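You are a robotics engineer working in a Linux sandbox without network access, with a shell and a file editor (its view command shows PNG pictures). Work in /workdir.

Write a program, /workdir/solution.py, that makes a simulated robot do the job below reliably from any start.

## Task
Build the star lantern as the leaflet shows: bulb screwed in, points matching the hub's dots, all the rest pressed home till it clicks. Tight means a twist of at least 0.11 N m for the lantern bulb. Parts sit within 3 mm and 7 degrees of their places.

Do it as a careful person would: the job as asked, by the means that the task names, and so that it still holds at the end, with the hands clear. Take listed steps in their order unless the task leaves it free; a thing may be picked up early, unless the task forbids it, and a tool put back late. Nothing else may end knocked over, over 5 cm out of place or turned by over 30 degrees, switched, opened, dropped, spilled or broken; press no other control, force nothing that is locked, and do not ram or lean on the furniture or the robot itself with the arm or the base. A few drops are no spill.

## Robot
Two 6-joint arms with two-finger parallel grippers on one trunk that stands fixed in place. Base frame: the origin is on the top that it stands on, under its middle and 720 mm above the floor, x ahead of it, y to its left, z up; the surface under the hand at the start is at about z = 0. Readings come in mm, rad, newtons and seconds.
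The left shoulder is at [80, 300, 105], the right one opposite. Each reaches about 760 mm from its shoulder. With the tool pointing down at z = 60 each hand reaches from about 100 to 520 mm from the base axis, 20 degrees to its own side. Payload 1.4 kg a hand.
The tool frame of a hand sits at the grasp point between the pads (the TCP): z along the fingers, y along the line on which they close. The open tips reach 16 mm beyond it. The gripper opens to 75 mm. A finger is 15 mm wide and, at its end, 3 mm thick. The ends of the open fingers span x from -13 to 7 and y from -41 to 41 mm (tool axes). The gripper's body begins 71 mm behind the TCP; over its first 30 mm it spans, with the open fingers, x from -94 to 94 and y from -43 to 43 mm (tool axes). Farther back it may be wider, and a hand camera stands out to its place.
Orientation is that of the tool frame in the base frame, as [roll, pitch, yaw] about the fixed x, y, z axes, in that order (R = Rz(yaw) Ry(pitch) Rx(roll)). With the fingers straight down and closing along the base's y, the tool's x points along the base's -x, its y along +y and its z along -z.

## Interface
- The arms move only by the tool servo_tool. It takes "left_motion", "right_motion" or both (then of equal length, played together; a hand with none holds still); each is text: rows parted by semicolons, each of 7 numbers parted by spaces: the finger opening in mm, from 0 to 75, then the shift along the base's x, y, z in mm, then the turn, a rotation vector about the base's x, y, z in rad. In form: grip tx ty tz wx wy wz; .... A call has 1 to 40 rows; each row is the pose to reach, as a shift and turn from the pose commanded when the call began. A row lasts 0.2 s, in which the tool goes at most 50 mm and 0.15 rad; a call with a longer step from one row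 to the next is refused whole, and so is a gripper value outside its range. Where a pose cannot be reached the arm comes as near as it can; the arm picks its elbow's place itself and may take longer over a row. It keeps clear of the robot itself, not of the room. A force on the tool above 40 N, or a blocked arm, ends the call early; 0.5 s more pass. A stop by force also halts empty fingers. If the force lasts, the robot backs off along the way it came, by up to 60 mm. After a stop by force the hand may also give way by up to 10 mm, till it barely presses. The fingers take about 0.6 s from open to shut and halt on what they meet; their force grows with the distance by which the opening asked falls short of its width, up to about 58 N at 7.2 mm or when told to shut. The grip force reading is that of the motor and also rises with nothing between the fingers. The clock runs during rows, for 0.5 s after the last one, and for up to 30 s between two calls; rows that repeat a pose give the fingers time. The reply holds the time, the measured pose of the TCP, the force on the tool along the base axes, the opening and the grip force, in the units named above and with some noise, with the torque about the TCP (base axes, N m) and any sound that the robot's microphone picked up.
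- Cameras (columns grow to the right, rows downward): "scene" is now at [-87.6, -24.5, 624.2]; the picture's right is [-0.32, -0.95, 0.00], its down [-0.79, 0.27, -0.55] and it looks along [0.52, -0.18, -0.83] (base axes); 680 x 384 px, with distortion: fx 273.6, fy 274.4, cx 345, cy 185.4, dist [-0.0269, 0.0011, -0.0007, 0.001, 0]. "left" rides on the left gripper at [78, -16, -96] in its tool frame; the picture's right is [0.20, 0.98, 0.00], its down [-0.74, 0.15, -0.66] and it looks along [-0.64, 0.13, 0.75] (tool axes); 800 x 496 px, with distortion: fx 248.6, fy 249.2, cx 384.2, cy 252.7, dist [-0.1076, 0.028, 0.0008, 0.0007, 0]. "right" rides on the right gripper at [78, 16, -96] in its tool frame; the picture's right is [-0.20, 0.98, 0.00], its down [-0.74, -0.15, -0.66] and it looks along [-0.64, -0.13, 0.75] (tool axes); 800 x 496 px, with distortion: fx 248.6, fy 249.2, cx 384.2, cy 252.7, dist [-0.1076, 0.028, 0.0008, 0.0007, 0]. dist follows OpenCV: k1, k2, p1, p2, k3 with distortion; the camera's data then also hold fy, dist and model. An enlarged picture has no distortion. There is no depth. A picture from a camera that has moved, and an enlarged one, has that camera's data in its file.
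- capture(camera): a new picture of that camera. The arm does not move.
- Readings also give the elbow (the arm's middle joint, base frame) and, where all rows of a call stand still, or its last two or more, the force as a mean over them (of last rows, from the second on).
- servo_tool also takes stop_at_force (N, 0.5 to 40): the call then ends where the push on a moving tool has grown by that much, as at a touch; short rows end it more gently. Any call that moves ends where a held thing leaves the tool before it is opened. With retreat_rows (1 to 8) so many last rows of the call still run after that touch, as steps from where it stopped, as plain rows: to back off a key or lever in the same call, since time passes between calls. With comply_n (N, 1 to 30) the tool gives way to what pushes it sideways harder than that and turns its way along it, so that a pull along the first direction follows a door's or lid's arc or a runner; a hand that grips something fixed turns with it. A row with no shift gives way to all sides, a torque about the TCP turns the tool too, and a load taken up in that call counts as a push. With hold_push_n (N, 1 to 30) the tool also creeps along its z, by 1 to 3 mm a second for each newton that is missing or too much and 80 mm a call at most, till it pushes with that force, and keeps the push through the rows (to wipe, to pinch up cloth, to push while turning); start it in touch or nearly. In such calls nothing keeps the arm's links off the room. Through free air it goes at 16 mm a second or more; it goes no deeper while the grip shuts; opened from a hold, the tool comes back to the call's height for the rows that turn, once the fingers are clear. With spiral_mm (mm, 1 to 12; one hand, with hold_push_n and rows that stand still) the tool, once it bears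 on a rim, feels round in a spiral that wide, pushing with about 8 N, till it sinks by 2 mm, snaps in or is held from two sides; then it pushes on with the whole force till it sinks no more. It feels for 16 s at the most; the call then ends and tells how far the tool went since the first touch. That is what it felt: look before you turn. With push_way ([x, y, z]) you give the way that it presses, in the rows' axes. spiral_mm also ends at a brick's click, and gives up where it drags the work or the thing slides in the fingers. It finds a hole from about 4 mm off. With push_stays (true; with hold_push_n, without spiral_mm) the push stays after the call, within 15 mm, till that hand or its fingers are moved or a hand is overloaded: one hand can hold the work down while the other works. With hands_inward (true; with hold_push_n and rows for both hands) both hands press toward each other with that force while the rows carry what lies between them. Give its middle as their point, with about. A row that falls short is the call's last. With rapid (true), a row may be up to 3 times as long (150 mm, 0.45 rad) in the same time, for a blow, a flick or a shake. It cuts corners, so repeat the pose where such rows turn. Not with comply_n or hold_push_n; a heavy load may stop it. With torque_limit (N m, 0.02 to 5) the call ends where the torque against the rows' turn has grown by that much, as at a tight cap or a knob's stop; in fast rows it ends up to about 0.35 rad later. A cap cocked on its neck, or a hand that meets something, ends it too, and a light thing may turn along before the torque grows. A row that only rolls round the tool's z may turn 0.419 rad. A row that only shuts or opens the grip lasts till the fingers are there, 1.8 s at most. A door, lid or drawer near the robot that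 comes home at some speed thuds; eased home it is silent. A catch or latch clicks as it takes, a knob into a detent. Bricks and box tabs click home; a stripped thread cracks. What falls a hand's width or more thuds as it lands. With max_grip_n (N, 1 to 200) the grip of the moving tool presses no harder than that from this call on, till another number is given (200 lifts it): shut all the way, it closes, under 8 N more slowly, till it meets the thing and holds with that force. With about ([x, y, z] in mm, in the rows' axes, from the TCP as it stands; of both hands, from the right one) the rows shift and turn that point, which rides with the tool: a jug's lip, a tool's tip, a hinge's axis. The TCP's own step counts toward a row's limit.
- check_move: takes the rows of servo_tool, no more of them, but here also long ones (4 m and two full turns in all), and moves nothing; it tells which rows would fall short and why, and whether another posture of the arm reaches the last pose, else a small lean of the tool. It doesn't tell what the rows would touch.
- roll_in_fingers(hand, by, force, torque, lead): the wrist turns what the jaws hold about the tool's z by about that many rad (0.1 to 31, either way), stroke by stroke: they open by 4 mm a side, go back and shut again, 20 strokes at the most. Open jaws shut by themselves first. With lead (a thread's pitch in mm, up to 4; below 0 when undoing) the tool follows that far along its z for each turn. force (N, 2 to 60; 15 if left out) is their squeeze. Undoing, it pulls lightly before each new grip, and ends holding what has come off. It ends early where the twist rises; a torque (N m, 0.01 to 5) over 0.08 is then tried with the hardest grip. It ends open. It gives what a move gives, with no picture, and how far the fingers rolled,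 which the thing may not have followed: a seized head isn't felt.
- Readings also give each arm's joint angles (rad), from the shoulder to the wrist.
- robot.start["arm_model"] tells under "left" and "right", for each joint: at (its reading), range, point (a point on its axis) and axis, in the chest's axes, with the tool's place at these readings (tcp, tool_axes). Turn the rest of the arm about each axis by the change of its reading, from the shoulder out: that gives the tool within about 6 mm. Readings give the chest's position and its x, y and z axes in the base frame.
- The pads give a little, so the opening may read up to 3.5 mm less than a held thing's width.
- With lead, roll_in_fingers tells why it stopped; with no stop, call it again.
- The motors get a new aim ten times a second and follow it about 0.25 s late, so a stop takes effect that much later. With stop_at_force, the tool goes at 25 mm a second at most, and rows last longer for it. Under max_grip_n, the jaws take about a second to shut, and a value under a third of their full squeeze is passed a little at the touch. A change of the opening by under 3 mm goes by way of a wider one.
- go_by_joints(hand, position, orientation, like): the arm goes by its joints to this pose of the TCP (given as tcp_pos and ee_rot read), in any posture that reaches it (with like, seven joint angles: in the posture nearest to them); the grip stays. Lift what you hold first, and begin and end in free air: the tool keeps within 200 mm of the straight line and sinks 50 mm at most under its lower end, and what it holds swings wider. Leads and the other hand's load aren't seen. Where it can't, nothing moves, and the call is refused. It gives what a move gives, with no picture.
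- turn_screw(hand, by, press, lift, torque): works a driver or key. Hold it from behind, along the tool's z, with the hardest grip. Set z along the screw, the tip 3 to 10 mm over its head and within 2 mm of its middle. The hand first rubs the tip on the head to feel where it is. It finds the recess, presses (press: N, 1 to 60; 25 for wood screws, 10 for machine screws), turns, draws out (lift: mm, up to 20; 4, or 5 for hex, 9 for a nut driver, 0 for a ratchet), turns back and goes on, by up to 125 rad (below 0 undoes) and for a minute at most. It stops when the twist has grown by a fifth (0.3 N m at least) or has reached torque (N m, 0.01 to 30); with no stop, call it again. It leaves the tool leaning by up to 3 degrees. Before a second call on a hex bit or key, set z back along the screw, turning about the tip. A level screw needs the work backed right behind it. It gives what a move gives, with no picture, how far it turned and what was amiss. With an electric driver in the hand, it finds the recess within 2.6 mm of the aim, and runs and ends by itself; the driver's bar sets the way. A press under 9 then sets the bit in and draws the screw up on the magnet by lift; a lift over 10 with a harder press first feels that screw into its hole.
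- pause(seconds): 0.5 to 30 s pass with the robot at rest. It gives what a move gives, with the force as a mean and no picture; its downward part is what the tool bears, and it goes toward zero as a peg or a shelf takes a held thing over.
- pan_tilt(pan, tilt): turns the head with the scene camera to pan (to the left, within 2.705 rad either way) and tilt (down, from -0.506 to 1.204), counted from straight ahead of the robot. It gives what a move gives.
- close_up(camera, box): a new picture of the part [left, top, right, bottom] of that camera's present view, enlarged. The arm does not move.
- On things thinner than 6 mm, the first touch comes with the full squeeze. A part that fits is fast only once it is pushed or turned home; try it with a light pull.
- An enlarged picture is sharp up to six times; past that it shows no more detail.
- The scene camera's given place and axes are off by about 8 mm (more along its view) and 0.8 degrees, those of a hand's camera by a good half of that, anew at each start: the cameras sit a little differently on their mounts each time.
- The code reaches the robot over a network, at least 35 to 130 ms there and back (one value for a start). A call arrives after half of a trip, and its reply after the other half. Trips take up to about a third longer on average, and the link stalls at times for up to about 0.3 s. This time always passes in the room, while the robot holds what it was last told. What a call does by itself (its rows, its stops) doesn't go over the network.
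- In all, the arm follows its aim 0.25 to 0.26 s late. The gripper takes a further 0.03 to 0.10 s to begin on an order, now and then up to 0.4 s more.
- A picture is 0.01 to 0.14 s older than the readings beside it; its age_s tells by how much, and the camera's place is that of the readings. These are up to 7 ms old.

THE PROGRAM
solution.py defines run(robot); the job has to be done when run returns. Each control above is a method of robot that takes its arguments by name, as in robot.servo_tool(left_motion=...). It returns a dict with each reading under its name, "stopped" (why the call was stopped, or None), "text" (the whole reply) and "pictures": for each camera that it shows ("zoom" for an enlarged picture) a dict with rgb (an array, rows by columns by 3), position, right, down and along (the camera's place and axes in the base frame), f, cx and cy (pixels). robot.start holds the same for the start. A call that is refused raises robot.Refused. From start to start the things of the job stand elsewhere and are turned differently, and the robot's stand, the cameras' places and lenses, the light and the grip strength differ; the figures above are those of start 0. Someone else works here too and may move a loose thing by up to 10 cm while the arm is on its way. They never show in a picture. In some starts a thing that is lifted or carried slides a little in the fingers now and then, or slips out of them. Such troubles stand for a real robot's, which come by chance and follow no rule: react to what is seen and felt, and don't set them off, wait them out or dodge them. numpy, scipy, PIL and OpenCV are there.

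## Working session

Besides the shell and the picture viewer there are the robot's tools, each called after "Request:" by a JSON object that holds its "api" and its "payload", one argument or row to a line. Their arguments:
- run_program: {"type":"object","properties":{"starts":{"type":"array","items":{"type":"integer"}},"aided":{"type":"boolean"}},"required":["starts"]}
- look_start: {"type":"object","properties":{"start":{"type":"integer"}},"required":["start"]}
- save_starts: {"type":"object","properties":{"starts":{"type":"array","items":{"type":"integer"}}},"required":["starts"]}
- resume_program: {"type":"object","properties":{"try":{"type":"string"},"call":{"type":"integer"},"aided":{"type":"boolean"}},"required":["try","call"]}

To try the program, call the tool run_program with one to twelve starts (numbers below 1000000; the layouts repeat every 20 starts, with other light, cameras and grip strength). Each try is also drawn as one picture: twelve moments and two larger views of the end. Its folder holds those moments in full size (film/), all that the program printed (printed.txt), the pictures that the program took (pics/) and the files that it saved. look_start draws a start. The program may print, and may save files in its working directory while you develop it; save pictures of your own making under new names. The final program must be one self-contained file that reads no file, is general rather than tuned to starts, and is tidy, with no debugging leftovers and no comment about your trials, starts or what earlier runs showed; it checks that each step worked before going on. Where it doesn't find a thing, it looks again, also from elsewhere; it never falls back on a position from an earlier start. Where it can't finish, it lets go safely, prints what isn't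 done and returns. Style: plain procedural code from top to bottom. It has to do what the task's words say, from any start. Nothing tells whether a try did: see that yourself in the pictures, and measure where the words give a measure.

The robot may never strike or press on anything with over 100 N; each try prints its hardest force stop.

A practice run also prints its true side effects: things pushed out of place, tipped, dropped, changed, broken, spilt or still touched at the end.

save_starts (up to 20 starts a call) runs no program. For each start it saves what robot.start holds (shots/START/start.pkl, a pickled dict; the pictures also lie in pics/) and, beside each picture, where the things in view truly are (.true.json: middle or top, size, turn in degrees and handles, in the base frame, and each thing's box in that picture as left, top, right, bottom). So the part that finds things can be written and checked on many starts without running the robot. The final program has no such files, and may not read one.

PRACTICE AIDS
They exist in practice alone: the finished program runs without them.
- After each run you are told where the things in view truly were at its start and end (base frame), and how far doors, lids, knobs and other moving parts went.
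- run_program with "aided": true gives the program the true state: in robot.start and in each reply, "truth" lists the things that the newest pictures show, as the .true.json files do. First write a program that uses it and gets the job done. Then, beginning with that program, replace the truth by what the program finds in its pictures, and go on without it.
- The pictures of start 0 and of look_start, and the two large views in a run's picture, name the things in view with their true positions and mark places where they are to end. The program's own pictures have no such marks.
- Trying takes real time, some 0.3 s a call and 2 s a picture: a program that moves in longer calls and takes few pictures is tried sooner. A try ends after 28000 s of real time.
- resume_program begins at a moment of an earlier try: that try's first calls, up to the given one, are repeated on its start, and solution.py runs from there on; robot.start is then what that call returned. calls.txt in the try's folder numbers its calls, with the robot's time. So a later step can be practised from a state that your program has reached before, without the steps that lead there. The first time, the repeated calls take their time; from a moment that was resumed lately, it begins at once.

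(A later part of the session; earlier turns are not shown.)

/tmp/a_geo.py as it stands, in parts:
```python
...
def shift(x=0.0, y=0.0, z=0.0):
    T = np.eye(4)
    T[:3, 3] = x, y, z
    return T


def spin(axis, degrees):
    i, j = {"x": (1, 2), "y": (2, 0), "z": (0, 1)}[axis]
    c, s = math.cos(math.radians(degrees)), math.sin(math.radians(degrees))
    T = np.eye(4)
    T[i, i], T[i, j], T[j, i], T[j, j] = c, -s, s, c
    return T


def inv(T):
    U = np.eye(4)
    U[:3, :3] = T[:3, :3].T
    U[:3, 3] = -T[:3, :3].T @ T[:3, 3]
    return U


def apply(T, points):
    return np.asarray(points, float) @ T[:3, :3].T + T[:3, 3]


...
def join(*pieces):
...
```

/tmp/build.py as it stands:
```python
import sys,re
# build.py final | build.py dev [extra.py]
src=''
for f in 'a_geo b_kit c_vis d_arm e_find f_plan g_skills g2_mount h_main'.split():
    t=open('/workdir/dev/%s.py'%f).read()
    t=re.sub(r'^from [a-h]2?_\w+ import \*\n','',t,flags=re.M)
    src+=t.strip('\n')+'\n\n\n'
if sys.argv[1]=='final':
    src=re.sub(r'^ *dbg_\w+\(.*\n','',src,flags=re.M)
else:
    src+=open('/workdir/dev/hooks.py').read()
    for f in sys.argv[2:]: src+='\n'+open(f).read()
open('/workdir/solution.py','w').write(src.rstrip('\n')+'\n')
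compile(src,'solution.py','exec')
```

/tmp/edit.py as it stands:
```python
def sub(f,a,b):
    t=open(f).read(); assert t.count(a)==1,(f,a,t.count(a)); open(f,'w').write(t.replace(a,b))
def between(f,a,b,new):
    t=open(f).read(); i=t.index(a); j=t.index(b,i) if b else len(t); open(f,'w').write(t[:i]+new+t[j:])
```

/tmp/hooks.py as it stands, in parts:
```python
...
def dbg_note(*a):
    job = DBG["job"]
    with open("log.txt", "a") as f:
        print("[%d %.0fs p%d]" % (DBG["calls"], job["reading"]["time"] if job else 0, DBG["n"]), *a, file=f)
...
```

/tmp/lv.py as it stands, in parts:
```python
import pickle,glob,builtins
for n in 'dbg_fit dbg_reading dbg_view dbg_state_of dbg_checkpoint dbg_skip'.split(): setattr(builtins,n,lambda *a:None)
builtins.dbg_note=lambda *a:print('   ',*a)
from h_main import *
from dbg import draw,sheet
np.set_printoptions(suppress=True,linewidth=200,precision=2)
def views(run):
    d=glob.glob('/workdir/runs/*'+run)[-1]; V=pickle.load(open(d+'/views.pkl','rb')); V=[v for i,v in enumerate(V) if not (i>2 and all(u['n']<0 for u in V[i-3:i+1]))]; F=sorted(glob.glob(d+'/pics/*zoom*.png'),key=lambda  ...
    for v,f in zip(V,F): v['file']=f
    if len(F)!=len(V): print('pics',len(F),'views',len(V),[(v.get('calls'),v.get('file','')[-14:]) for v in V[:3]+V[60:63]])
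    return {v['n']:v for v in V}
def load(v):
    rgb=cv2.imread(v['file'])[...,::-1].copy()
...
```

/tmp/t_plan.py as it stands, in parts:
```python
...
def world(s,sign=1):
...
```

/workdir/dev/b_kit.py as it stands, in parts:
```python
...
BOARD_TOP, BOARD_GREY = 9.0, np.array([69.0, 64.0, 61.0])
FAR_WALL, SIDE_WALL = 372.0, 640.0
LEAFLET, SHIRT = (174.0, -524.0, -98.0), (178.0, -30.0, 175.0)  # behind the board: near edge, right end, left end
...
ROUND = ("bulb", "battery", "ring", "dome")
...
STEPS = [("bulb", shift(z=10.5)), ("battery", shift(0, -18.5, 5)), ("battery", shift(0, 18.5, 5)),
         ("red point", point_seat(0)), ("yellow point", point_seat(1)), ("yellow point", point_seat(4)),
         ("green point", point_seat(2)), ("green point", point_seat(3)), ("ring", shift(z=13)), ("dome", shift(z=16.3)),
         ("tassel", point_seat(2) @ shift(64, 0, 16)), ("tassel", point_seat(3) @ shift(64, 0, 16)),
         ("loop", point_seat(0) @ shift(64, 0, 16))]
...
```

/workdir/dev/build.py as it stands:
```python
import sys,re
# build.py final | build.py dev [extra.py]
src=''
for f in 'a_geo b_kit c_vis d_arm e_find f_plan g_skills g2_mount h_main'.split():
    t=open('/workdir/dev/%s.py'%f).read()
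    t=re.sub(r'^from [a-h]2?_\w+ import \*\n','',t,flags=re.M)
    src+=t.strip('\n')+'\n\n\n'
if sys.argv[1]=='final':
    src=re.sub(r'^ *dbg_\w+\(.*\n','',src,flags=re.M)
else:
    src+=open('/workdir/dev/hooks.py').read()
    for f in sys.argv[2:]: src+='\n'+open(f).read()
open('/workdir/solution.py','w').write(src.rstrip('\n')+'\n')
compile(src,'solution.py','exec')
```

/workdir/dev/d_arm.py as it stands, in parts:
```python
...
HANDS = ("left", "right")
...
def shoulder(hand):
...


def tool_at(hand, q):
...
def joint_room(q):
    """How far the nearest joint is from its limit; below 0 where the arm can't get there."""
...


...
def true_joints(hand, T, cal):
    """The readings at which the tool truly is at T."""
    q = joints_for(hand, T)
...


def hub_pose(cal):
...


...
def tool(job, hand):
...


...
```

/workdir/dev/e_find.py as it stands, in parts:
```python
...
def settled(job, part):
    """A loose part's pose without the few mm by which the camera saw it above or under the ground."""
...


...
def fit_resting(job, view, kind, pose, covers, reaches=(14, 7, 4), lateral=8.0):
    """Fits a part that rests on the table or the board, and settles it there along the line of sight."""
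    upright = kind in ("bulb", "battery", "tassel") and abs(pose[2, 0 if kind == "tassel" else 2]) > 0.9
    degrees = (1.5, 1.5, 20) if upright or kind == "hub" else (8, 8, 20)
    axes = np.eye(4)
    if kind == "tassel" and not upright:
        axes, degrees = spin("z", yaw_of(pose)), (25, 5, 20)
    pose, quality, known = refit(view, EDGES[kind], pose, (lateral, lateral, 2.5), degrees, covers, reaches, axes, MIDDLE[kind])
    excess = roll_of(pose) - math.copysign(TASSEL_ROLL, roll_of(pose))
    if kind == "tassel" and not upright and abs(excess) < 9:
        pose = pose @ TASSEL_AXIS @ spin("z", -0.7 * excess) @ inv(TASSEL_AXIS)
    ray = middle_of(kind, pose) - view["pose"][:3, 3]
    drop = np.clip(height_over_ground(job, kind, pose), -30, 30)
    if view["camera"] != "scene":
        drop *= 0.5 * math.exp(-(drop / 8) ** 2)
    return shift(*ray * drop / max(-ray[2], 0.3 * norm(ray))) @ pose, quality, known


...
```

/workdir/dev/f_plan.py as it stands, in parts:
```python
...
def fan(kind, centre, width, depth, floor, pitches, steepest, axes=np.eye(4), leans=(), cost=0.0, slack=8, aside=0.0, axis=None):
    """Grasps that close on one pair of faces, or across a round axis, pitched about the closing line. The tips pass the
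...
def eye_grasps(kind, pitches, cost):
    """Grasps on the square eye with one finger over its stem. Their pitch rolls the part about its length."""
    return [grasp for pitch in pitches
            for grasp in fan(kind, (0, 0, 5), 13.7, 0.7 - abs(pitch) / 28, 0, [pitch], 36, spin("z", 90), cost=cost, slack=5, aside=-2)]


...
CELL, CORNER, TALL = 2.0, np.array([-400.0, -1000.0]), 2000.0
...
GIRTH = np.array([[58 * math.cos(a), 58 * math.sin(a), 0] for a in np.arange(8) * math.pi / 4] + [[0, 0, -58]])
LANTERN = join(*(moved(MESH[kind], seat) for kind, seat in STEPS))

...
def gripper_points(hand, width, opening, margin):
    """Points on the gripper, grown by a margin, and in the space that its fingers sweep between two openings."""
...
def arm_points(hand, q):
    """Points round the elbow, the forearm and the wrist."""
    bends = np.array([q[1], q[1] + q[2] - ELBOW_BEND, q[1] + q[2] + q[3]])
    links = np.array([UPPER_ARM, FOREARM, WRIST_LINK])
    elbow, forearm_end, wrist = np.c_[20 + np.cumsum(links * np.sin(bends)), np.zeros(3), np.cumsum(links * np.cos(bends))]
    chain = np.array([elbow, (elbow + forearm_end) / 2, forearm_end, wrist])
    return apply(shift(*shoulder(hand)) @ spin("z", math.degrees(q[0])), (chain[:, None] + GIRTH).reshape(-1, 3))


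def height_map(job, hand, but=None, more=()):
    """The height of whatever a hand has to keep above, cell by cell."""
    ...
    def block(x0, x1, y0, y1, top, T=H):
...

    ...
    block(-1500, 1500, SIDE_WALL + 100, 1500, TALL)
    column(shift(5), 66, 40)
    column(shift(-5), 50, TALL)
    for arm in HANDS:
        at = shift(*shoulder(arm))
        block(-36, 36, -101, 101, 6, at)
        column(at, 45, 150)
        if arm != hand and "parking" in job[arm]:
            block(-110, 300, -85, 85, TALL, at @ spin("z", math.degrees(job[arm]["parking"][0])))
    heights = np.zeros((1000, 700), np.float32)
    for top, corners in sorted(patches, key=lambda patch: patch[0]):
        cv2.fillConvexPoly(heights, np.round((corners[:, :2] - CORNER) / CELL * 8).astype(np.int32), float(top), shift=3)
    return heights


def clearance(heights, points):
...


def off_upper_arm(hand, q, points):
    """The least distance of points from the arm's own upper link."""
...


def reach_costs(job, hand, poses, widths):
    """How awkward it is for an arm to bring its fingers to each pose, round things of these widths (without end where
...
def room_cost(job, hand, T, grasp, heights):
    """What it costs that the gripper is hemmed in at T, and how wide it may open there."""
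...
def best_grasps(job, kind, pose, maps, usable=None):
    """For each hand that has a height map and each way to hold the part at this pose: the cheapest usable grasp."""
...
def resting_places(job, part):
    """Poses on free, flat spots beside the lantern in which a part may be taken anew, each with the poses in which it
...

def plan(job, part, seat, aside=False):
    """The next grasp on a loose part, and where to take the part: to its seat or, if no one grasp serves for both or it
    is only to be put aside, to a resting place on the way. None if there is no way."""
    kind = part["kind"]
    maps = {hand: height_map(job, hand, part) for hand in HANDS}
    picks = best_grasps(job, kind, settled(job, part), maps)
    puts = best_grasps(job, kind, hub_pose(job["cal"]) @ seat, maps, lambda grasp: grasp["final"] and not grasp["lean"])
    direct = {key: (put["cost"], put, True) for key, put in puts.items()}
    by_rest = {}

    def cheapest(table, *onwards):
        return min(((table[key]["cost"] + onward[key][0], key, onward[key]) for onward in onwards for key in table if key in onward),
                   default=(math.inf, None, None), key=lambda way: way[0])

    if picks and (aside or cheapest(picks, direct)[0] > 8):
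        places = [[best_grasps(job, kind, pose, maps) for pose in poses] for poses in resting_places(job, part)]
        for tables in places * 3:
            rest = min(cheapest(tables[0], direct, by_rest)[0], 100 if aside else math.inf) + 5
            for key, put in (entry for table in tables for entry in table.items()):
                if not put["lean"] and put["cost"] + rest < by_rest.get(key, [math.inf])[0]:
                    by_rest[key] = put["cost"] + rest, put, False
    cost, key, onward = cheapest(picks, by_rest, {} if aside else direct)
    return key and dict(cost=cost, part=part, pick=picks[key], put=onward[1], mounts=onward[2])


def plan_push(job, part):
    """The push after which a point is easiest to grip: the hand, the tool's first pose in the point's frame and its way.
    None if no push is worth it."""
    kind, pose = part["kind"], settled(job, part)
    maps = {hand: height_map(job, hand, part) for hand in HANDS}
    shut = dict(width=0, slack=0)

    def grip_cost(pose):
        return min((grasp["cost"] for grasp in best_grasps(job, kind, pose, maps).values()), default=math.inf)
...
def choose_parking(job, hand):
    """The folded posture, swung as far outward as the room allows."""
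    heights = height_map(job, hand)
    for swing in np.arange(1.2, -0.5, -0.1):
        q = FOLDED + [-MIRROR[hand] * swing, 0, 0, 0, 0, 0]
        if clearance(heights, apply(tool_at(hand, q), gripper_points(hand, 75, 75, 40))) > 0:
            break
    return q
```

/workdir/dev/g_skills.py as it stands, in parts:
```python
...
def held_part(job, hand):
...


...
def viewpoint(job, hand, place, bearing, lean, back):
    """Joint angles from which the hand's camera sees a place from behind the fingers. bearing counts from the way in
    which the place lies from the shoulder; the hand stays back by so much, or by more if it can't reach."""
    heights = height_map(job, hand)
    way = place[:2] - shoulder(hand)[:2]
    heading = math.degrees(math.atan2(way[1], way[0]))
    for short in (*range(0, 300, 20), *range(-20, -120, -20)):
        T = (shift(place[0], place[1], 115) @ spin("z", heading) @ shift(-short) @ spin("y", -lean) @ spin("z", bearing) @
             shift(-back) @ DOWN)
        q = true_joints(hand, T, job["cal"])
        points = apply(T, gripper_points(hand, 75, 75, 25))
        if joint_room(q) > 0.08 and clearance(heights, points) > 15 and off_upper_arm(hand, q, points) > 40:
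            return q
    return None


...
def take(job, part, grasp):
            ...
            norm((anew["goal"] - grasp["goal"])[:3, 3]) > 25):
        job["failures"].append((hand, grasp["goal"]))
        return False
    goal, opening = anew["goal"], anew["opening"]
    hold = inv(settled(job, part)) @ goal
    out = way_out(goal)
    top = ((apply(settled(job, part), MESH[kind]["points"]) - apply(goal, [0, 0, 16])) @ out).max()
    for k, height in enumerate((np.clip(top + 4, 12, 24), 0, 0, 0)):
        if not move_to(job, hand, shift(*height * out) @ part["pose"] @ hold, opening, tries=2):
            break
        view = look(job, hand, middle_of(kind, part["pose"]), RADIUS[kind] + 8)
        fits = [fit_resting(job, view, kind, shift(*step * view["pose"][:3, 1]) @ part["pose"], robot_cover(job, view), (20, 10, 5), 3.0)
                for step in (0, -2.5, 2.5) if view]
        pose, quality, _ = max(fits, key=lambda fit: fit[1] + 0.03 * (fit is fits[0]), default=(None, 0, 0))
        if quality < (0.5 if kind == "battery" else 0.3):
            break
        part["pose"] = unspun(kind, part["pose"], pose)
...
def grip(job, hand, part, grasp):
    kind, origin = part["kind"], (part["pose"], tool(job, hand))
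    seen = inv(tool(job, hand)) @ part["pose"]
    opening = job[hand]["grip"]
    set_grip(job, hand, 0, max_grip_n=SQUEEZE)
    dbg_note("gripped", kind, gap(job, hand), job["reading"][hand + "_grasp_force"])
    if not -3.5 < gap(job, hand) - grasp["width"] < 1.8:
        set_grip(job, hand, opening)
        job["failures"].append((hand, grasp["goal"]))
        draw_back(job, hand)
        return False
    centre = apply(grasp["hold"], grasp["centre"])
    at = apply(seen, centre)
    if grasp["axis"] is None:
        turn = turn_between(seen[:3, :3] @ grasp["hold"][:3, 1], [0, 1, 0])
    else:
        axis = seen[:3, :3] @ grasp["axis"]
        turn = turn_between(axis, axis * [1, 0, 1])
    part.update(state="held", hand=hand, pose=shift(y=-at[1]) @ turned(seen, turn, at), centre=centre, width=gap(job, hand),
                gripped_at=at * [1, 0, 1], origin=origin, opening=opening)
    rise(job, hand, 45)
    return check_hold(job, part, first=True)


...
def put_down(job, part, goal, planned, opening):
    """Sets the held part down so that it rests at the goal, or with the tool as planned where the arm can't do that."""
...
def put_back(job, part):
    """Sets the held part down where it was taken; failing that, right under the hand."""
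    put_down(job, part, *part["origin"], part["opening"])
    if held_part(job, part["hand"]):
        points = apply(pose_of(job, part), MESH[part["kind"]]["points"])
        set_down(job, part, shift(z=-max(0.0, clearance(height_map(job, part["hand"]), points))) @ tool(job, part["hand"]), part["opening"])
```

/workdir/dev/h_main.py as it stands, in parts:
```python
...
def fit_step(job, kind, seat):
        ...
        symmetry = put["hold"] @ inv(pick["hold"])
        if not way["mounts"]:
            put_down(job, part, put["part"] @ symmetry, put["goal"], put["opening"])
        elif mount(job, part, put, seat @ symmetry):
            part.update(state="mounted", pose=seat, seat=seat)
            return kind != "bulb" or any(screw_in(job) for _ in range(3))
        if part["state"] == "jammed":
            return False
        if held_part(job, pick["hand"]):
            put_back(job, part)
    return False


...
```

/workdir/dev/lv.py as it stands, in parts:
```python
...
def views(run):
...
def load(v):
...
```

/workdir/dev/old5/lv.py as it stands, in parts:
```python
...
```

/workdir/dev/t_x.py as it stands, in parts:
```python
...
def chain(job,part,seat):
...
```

View /workdir/pics/a.png

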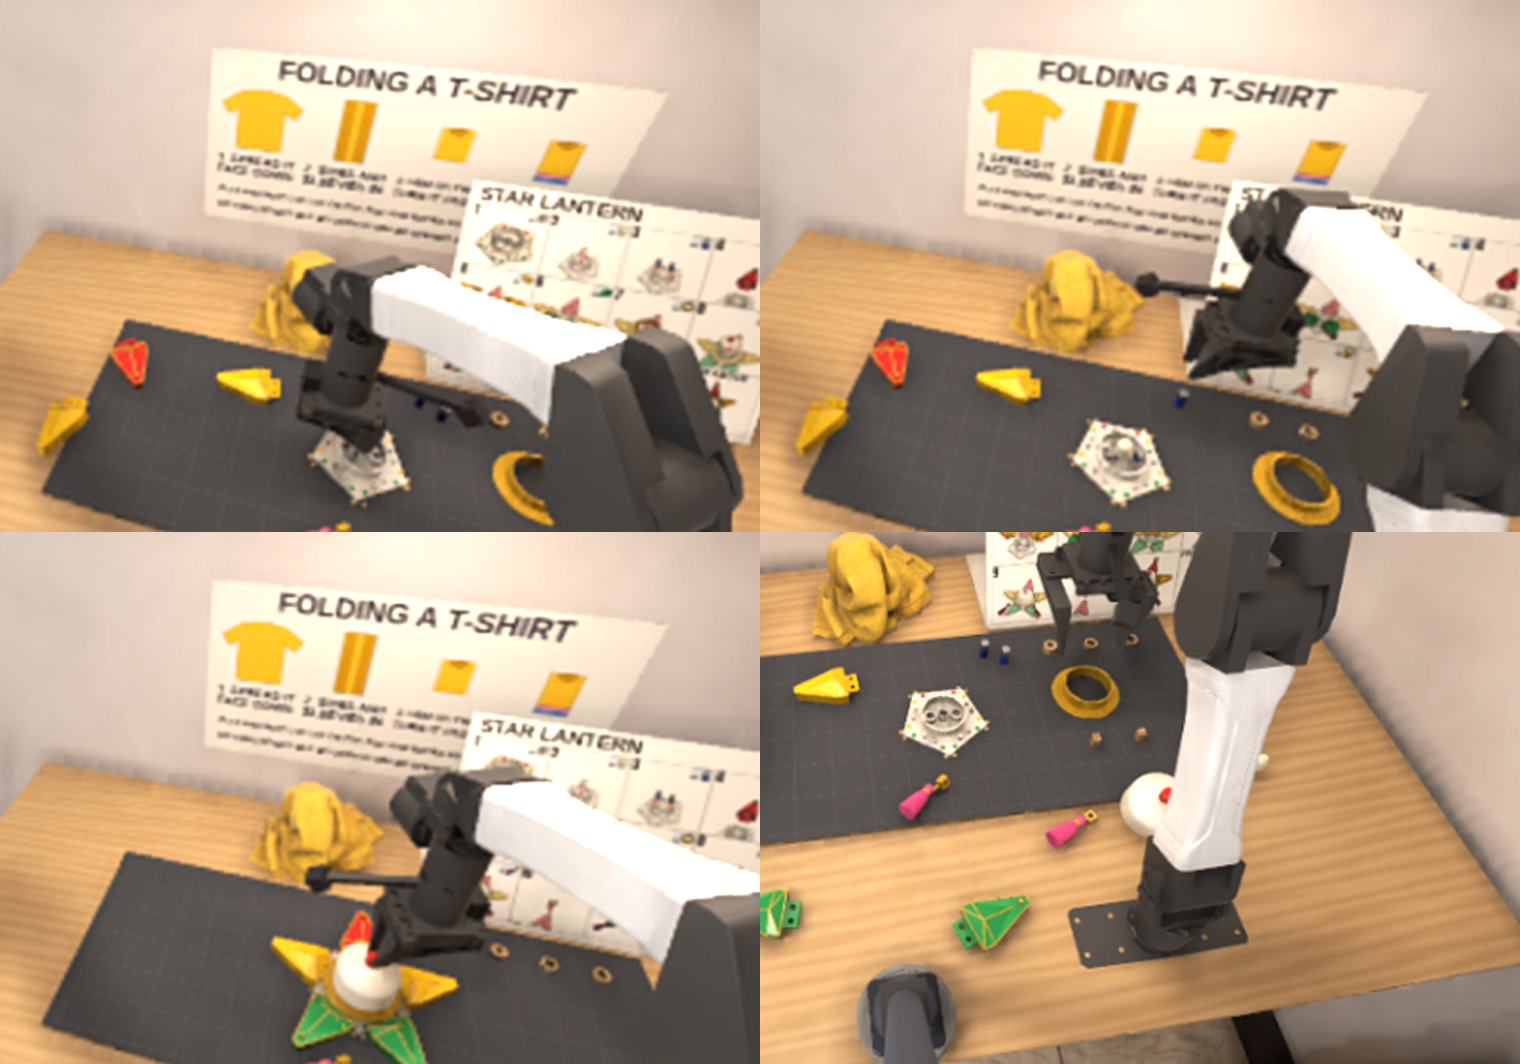

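```bash
cd /workdir/dev; mkdir -p old6; cp [a-h]*_*.py old6/; python3 t_plan.py 0 1 2 3 4 5 6 7 8 9 > /tmp/plan_before_a.txt & python3 t_plan.py 10 11 12 13 14 15 16 17 18 19 > /tmp/plan_before_b.txt; wait; ./r <<'EOF'
from edit import *
sub('f_plan.py','''LANTERN = join(''','''WRIST_MOTOR = np.array([[-x, y, z] for x in (60, 98) for y in (-27, 27) for z in (-27, 27)])
LANTERN = join(''')
sub('f_plan.py','''    """Points round the elbow, the forearm and the wrist."""''','''    """Points round the elbow, the forearm and the wrist, with the motor that stands out from it."""''')
sub('f_plan.py','''    chain = np.array([elbow, (elbow + forearm_end) / 2, forearm_end, wrist])
    return apply(shift(*shoulder(hand)) @ spin("z", math.degrees(q[0])), (chain[:, None] + GIRTH).reshape(-1, 3))''',
'''    points = [joint + GIRTH for joint in (elbow, (elbow + forearm_end) / 2, forearm_end, wrist)]
    points.append(wrist + apply(spin("y", math.degrees(bends[2])), WRIST_MOTOR))
    return apply(shift(*shoulder(hand)) @ spin("z", math.degrees(q[0])), np.vstack(points))''')
sub('g_skills.py','''        if joint_room(q) > 0.08 and clearance(heights, points) > 15 and off_upper_arm(hand, q, points) > 40:
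            return q''','''        if joint_room(q) > 0.08 and off_upper_arm(hand, q, points) > 40:
            if clearance(heights, np.vstack([points, arm_points(hand, q), arm_points(hand, q + [0, 0.04, -0.04, 0, 0, 0])])) > 15:
                return q''')
sub('e_find.py','''        drop *= 0.5 * math.exp(-(drop / 8) ** 2)''','''        drop *= 0.5 * math.exp(-(drop / 8) ** 2) * min(1.0, (ray[2] / 95) ** 2)''')
sub('f_plan.py','''    """Grasps on the square eye with one finger over its stem. Their pitch rolls the part about its length."""
    return [grasp for pitch in pitches
            for grasp in fan(kind, (0, 0, 5), 13.7, 0.7 - abs(pitch) / 28, 0, [pitch], 36, spin("z", 90), cost=cost, slack=5, aside=-2)]''',
'''    """Grasps on the square eye with one finger over its stem. Their pitch rolls the part about its length. With a pitch
    above 0 the camera can't see the gap over the stem, so these keep farther off it."""
    return [grasp for pitch in pitches
            for grasp in fan(kind, (0, 0, 5), 13.7, 0.7 - abs(pitch) / 28 - 1.3 * (pitch > 10), 0, [pitch], 36, spin("z", 90),
                             cost=cost + 3 * (pitch > 10), slack=5, aside=-2)]''')
sub('g_skills.py','''@ hold, opening, tries=2):''','''@ hold, opening, tries=2, mm=25.0 if height else 8.0):''')
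between('f_plan.py','def plan(job, part, seat, aside=False):','def plan_push','''def mounting_grasps(job, kind, seat, maps):
    """For each hand and way to hold a part: the cost, the grasp, and that it ends on the seat."""
    puts = best_grasps(job, kind, hub_pose(job["cal"]) @ seat, maps, lambda grasp: grasp["final"] and not grasp["lean"])
    return {key: (put["cost"], put, True) for key, put in puts.items()}


def cheapest(picks, *onwards):
    """The cost, the key and the onward entry of the cheapest pick that leads on."""
    return min(((picks[key]["cost"] + onward[key][0], key, onward[key]) for onward in onwards for key in picks if key in onward),
               default=(math.inf, None, None), key=lambda way: way[0])


def plan(job, part, seat, aside=False):
    """The next grasp on a loose part, and where to take the part: to its seat or, if no one grasp serves for both or it
    is only to be put aside, to a resting place on the way. None if there is no way."""
    kind = part["kind"]
    maps = {hand: height_map(job, hand, part) for hand in HANDS}
    picks = best_grasps(job, kind, settled(job, part), maps)
    direct, by_rest = mounting_grasps(job, kind, seat, maps), {}
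    if picks and (aside or cheapest(picks, direct)[0] > 8):
        places = [[best_grasps(job, kind, pose, maps) for pose in poses] for poses in resting_places(job, part)]
        for tables in places * 3:
            rest = min(cheapest(tables[0], direct, by_rest)[0], 100 if aside else math.inf) + 5
            for key, put in (entry for table in tables for entry in table.items()):
                if not put["lean"] and put["cost"] + rest < by_rest.get(key, [math.inf])[0]:
                    by_rest[key] = put["cost"] + rest, put, False
    cost, key, onward = cheapest(picks, by_rest, {} if aside else direct)
    return key and dict(cost=cost, part=part, pick=picks[key], put=onward[1], mounts=onward[2])


def plan_rest(job, part, seat):
    """Where a held part, as it now sits in the fingers, is best put down to be taken anew: its pose, the tool's and the
    opening. That is where it was taken, unless it was awkward there."""
    hand, kind, (origin, _, _) = part["hand"], part["kind"], part["origin"]
    maps = {arm: height_map(job, arm) for arm in HANDS}
    direct = mounting_grasps(job, kind, seat, maps)

    def onward(pose):
        return min(cheapest(best_grasps(job, kind, pose, maps), direct)[0], 40)

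    least, best = onward(origin) - 3, part["origin"]
    for poses in resting_places(job, dict(part, pose=origin)) if least > 3 else ():
        puts = np.array([pose @ spin("z", turn) for pose in poses for turn in (range(0, 360, 30) if kind in ROUND else [0])])
        costs, goals = reach_costs(job, hand, puts @ inv(part["pose"]), np.full(len(puts), part["width"]))
        i = costs.argmin()
        if costs[i] < least:
            more, opening = room_cost(job, hand, goals[i], dict(width=round(part["width"]), slack=5), maps[hand])
            cost = costs[i] + more + onward(poses[0])
            if cost < least:
                least, best = cost, (puts[i], goals[i], opening)
    dbg_note("REST", round(least, 1), best[0][:3, 3].round(), best[0][2, :3].round(2), best is part["origin"])
    return best


''')
sub('g_skills.py','''    kind, origin = part["kind"], (part["pose"], tool(job, hand))
    seen = inv(tool(job, hand)) @ part["pose"]
    opening = job[hand]["grip"]
''','''    kind, opening = part["kind"], job[hand]["grip"]
    origin, seen = (part["pose"], tool(job, hand), opening), inv(tool(job, hand)) @ part["pose"]
''')
sub('g_skills.py','''    put_down(job, part, *part["origin"], part["opening"])''','''    put_down(job, part, *part["origin"])''')
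sub('h_main.py','''        if held_part(job, pick["hand"]):
            put_back(job, part)
''','''        if held_part(job, pick["hand"]) and way["mounts"]:
            put_down(job, part, *plan_rest(job, part, seat))
        if held_part(job, pick["hand"]):
            put_back(job, part)
''')
EOF
python3 t_plan.py 0 1 2 3 4 5 6 7 8 9 > /tmp/plan_after_a.txt & python3 t_plan.py 10 11 12 13 14 15 16 17 18 19 > /tmp/plan_after_b.txt; wait; cat /tmp/plan_before_[ab].txt | sed 's/ [0-9]*s$//' > /tmp/b.txt;  cat /tmp/plan_after_[ab].txt | sed 's/ [0-9]*s$//' > /tmp/a.txt; diff /tmp/b.txt /tmp/a.txt | cut -c1-220
```

```text
2,5c2,5
< 1 [ 383. -200.] bul:r0 bat:r4 bat:r6 red:r5* yel:r7 ASIDE:rin:r5* yel:l11* gre:r2 ASIDE:tas:r19* gre:l10* rin:r0 dom:r3 tas:r11(0,0,0) tas:r16*(-60,0,0) loo:r1
< 2 [333. 150.] bul:l0 bat:l0 bat:l3 red:l5* yel:l3 yel:l5 gre:l2 gre:l2 rin:l3 dom:r4 tas:l11(0,180,-12) tas:r21*(-75,0,25) loo:l4
< 3 [ 383. -200.] bul:r0 bat:r0 bat:? red:r7 yel:r2 yel:r2 gre:r2 gre:l8* rin:r0 dom:r1 tas:r16*(-60,180,0) tas:r19*(-75,0,0) loo:r1
< 4 [333. -50.] bul:r0 bat:r5 bat:r0 red:l11* yel:l3 ASIDE:rin:r5* yel:l7 gre:l2 gre:l5 rin:r0 dom:r1 tas:r1(0,180,0) tas:r13(90,0,27) loo:r4
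---
> 1 [ 383. -200.] bul:r0 bat:r4 bat:r9* red:r5* yel:r7 ASIDE:rin:r5* yel:l11* gre:r2 ASIDE:tas:r19* gre:l10* rin:r0 dom:r3 tas:r13(0,0,12) tas:r16*(-60,0,0) loo:r1
> 2 [333. 150.] bul:l0 bat:l0 bat:l3 red:l5* yel:l3 yel:l5 gre:l2 gre:l2 rin:l3 dom:r4 tas:l11(0,180,-12) tas:r21*(-75,0,25) loo:r6*
> 3 [ 383. -200.] bul:r0 bat:r0 bat:? red:r7 yel:r2 yel:r2 gre:r2 gre:l8* rin:r0 dom:r1 tas:r16*(-60,180,0) tas:r21*(-75,0,0) loo:r1
> 4 [333. -50.] bul:r0 bat:r5 bat:r0 red:l11* yel:l3 ASIDE:rin:r5* yel:l7 gre:l2 gre:l5 rin:r0 dom:r1 tas:r1(0,180,0) tas:r19(90,0,36) loo:r4
8,9c8,9
< 7 [ 383. -100.] bul:r1 bat:r4 bat:r0 red:l8* yel:l5 yel:l8* gre:r3 gre:r5 rin:r0 dom:r1 tas:r11(0,180,-12) tas:r12(90,0,27) loo:r1
< 8 [ 283. -200.] bul:r0 bat:r0 bat:? red:r2 yel:r1 yel:l7* gre:l6* gre:l14* rin:r0 dom:r0 tas:r1(0,180,0) tas:r22*(-75,180,0) loo:r0
---
> 7 [ 383. -100.] bul:r1 bat:r4 bat:r0 red:l8* yel:l5 yel:l8* gre:r3 gre:r5 rin:r0 dom:r1 tas:r11(0,180,-12) tas:r12(0,180,0) loo:r1
> 8 [ 283. -200.] bul:r0 bat:r0 bat:? red:r2 yel:r1 yel:l7* gre:l6* gre:l14* rin:r0 dom:r0 tas:r1(0,180,0) tas:r26(90,0,36) loo:r0
12c12
< 11 [ 383. -100.] bul:r0 bat:r4 bat:r2 red:l9* yel:l3 yel:l6* gre:l3 gre:r8 rin:r0 dom:r1 ASIDE:tas:r18* tas:r11(0,180,-12) tas:r27*(150,180,0) loo:r1
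---
> 11 [ 383. -100.] bul:r0 bat:r4 bat:r2 red:l9* yel:l3 yel:l6* gre:l3 gre:r8 rin:r0 dom:r1 ASIDE:tas:r18* tas:r11(0,180,-12) tas:r28*(150,180,0) loo:r1
15c15
< 14 [333. 150.] bul:l3 bat:r5 bat:r7* red:l1 yel:l1 yel:l7* gre:l3 gre:l20 rin:l1 dom:r4 tas:l17*(-75,180,0) tas:l2(0,0,12) loo:l4
---
> 14 [333. 150.] bul:r4 bat:r5 bat:r7* red:l1 yel:l1 yel:l7* gre:l3 gre:l20 rin:l1 dom:r4 tas:l17*(-75,180,0) tas:l2(0,0,12) loo:r6*
20c20
< 19 [ 283. -200.] bul:r0 bat:r0 bat:r0 red:r8 yel:l4 yel:r5 gre:r2 gre:l9* rin:r0 dom:r1 tas:r1(0,0,0) tas:r18*(-15,0,0) loo:r0
---
> 19 [ 283. -200.] bul:r0 bat:r0 bat:r0 red:r8 yel:l4 yel:r5 gre:r2 gre:l9* rin:r0 dom:r1 tas:r1(0,0,0) tas:r20(90,180,-9) loo:r0
```

```bash
cd /workdir/dev; grep -n "WRIST_MOTOR\|def plan_rest\|def mounting_grasps\|pitch > 10" f_plan.py; grep -n "plan_rest" h_main.py; ./r <<'EOF'
import builtins
builtins.dbg_note=lambda *a:None
from t_plan import *
import f_plan
np.set_printoptions(suppress=True,linewidth=200,precision=2)
def why(job,hand,T,heights):
    q=true_joints(hand,T,job['cal']); a=arm_points(hand,q)
    c,r=np.clip(np.round((a[:,:2]-CORNER)/CELL).astype(int),0,[699,999]).T
    d=a[:,2]-heights[r,c]; i=d.argmin()
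    return 'q',q,'worst',i,a[i].round(),round(d[i])
for s,kind,k in ((2,'loop',12),(14,'loop',12),(14,'bulb',0),(1,'battery',2),(8,'tassel',11),(19,'tassel',11)):
    job=world(s); seat=STEPS[k][1]
    for kd,st in STEPS[:k]:
        c=[p for p in job['parts'] if p['kind']==kd and p['state']=='loose']
        if not c: continue
        P=[(plan(job,p,st),p) for p in c] if kd==kind else [({'cost':0},c[0])]
        min(P,key=lambda x:x[0]['cost'] if x[0] else 1e9)[1].update(state='mounted',pose=st)
    part=[p for p in job['parts'] if p['kind']==kind and p['state']=='loose'][0]
    keep=f_plan.WRIST_MOTOR; f_plan.WRIST_MOTOR=keep*0
    pl=plan(job,part,seat); f_plan.WRIST_MOTOR=keep
    h=pl['pick']['hand']; H=height_map(job,h,part)
    print(s,kind,h,pl['pick']['key'],round(pl['cost'],1),pl['mounts'])
    print('   pick',*why(job,h,pl['pick']['goal'],H)); print('   put ',*why(job,h,pl['put']['goal'],H))
EOF
```

```text
35:            for grasp in fan(kind, (0, 0, 5), 13.7, 0.7 - abs(pitch) / 28 - 1.3 * (pitch > 10), 0, [pitch], 36, spin("z", 90),
36:                             cost=cost + 3 * (pitch > 10), slack=5, aside=-2)]
75:WRIST_MOTOR = np.array([[-x, y, z] for x in (60, 98) for y in (-27, 27) for z in (-27, 27)])
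107:    points.append(wrist + apply(spin("y", math.degrees(bends[2])), WRIST_MOTOR))
234:def mounting_grasps(job, kind, seat, maps):
264:def plan_rest(job, part, seat):
72:            put_down(job, part, *plan_rest(job, part, seat))
2 loop left (13.7, 0, 0, -15) 4.1 True
   pick q [-1.25  0.8   1.01  1.12  1.78  1.25] worst 41 [ 216. -259.  210.] -1790
   put  q [-0.37  0.5   1.5   0.9   1.67  0.36] worst 35 [443. 150. 160.] 135
14 loop left (13.7, 0, 0, -15) 4.1 True
   pick q [-1.25  0.8   1.01  1.12  1.78  1.25] worst 41 [ 216. -259.  210.] -1790
   put  q [-0.37  0.5   1.5   0.9   1.67  0.36] worst 35 [443. 150. 160.] 135
14 bulb left (18, 0, 0, 15) 3.4 True
   pick q [-1.32  0.95  0.84  1.27  1.82 -1.9 ] worst 37 [ 172. -245.  168.] -1832
   put  q [-0.76  0.36  1.77  1.14  1.8  -1.06] worst 35 [310.  64. 142.] 133
1 battery right (12, 0, 0, 15) 5.6 True
   pick q [-0.14  0.78  1.14  1.14  1.82 -1.89] worst 43 [ 621. -350.  173.] -14
   put  q [ 0.57  0.52  1.55  1.22  1.79 -0.98] worst 35 [383. -92. 138.] 129
8 tassel right (13.7, 90, 0, 36) 25.6 True
   pick q [ 0.21 -0.64  2.61  1.01  2.02  1.02] worst 17 [  47. -303.  239.] 89
   put  q [-0.37  0.18  2.26  1.25  1.25  0.48] worst 41 [ 332. -433.   78.] 69
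19 tassel right (13.7, 90, 180, -9) 19.6 True
   pick q [-1.68  0.11  2.1   0.99  1.5  -0.34] worst 35 [  29. -575.  137.] 137
   put  q [ 0.36 -0.54  2.51  1.21  1.42 -1.84] worst 17 [  69. -297.  253.] 103
```

```bash
cd /workdir/dev; ./r <<'EOF'
from edit import *
sub('g_skills.py','''        if joint_room(q) > 0.08 and off_upper_arm(hand, q, points) > 40:
            if clearance(heights, np.vstack([points, arm_points(hand, q), arm_points(hand, q + [0, 0.04, -0.04, 0, 0, 0])])) > 15:
                return q''','''        if joint_room(q) > 0.08 and off_upper_arm(hand, q, points) > 40 and clearance(heights, np.vstack([points, arm_points(hand, q)])) > 15:
            return q''')
sub('b_kit.py','372.0, 640.0','372.0, 630.0')
sub('f_plan.py','block(-110, 300, -85, 85, TALL','block(-110, 300, -70, 70, TALL')
EOF
python3 t_plan.py 0 1 2 3 4 5 6 7 8 9 > /tmp/plan_after_a.txt & python3 t_plan.py 10 11 12 13 14 15 16 17 18 19 > /tmp/plan_after_b.txt; wait; cat /tmp/plan_after_[ab].txt | sed 's/ [0-9]*s$//' > /tmp/a.txt; diff /tmp/b.txt /tmp/a.txt | grep '^>' | cut -c1-220; grep -c . /tmp/a.txt; grep NONE /tmp/a.txt | cut -c1-200; grep -n "FOLDED\b" *.py | head -5
```

```text
> 1 [ 383. -200.] bul:r0 bat:r4 bat:r9* red:r5* yel:r7 ASIDE:rin:r5* yel:l11* gre:r2 ASIDE:tas:r19* gre:l10* rin:r0 dom:r3 tas:r13(0,0,12) tas:r16*(-60,0,0) loo:r1
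> 2 [333. 150.] bul:l0 bat:l0 bat:l3 red:l5* yel:l3 yel:l5 gre:l2 gre:l2 rin:l3 dom:r4 tas:l11(0,180,-12) tas:r21*(-75,0,25) loo:l3
> 3 [ 383. -200.] bul:r0 bat:r0 bat:? red:r7 yel:r2 yel:r2 gre:r2 gre:l8* rin:r0 dom:r1 tas:r16*(-60,180,0) tas:r21*(-75,0,0) loo:r1
> 4 [333. -50.] bul:r0 bat:r5 bat:r0 red:l11* yel:l3 ASIDE:rin:r5* yel:l7 gre:l2 gre:l5 rin:r0 dom:r1 tas:r1(0,180,0) tas:r19(90,0,36) loo:r4
> 7 [ 383. -100.] bul:r1 bat:r4 bat:r0 red:l8* yel:l5 yel:l8* gre:r3 gre:r5 rin:r0 dom:r1 tas:r11(0,180,-12) tas:r12(0,180,0) loo:r1
> 8 [ 283. -200.] bul:r0 bat:r0 bat:? red:r2 yel:r1 yel:l7* gre:l6* gre:l14* rin:r0 dom:r0 tas:r1(0,180,0) tas:r26(90,0,36) loo:r0
> 11 [ 383. -100.] bul:r0 bat:r4 bat:r2 red:l9* yel:l3 yel:l6* gre:l3 gre:r8 rin:r0 dom:r1 ASIDE:tas:r18* tas:r11(0,180,-12) tas:r28*(150,180,0) loo:r1
> 14 [333. 150.] bul:r4 bat:r5 bat:r7* red:l1 yel:l1 yel:l7* gre:l3 gre:l20 rin:l1 dom:r4 tas:l17*(-75,180,0) tas:l2(0,0,12) loo:l3
> 18 [ 333. -250.] bul:r0 bat:r0 bat:r0 red:r0 yel:r1 yel:r2 gre:r2 ASIDE:tas:r21* gre:l8* rin:r0 dom:r2 tas:r1(0,180,0) tas:r11(0,180,-12) loo:r1
> 19 [ 283. -200.] bul:r0 bat:r0 bat:r0 red:r8 yel:l4 yel:r4 gre:r2 gre:l9* rin:r0 dom:r1 tas:r1(0,0,0) tas:r20(90,180,-9) loo:r0
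20
15 [ 383. -100.] bul:r0 bat:r4 bat:l5 red:l8* yel:l3 yel:r3 gre:l3 gre:NONE([571.0, 177.0, 16.0], -3.0, 12) rin:r0 dom:r1 tas:r0(0,180,0) tas:r4(0,180,-24) loo:r1
e9.py:17:    glide(job, "left", [FOLDED + [1.2, 0, 0, 0, 0, 0]])
f_plan.py:73:FOLDED = np.array([0.0, -0.25, 1.75, 1.35, math.pi / 2, 0.0])
f_plan.py:363:            between = [[], [a, b], [a, np.r_[a[0], FOLDED[1:5], a[5]], np.r_[b[0], FOLDED[1:5], b[5]], b]][detour]
f_plan.py:377:        q = FOLDED + [-MIRROR[hand] * swing, 0, 0, 0, 0, 0]
```

```bash
cd /workdir/dev; ./r <<'EOF'
from lv import *
import time
for run,n,k in (('031_start304',163,11),('031_start304',153,10),('031_start311',69,1),('031_start311',168,9)):
    V=views(run); job,view=load(V[n+1])
    part=held_part(job,'right') or held_part(job,'left')
    if not part: print(run,n,'none held'); continue
    part['origin']=(*part['origin'],part['opening'])
    t=time.time(); r=plan_rest(job,part,STEPS[k][1]); print(run,part['kind'],r[1][:3,3].round(),r[1][:3,2].round(2),r[2],'%.1fs'%(time.time()-t))
EOF
```

```text
    REST 11.2 [ 399. -297.   18.] [0.09 0.88 0.47] False
031_start304 tassel [ 400. -294.   41.] [-0.02 -0.14 -0.99] 23 0.8s
    REST -1.9 [ 310. -530.   11.] [0.07 0.16 0.98] True
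031_start304 tassel [ 313. -530.   31.] [-0.19 -0.09 -0.98] 29.7 0.1s
031_start311 69 none held
031_start311 168 none held
```

```bash
cd /workdir/dev; ./r <<'EOF'
from edit import *
sub('f_plan.py','''        if clearance(heights, apply(tool_at(hand, q), gripper_points(hand, 75, 75, 40))) > 0:
            break''','''        if clearance(heights, np.vstack([apply(tool_at(hand, q), gripper_points(hand, 75, 75, 40)), arm_points(hand, q)])) > 0:
            break''')
EOF
./r <<'EOF'
import builtins
builtins.dbg_note=lambda *a:None
from t_plan import *
print([(s,round(world(s)['left']['parking'][0],1),round(world(s)['right']['parking'][0],1)) for s in (0,1,2,4,8,14,18)])
EOF
python3 build.py dev
```

```text
[(0, np.float64(0.8), np.float64(-1.2)), (1, np.float64(0.3), np.float64(-1.2)), (2, np.float64(1.2), np.float64(-0.2)), (4, np.float64(1.2), np.float64(-1.2)), (8, np.float64(0.3), np.float64(-1.2)), (14, np.float64(1.2), np.float64(-0.2)), (18, np.float64(0.2), np.float64(-1.2))]
```

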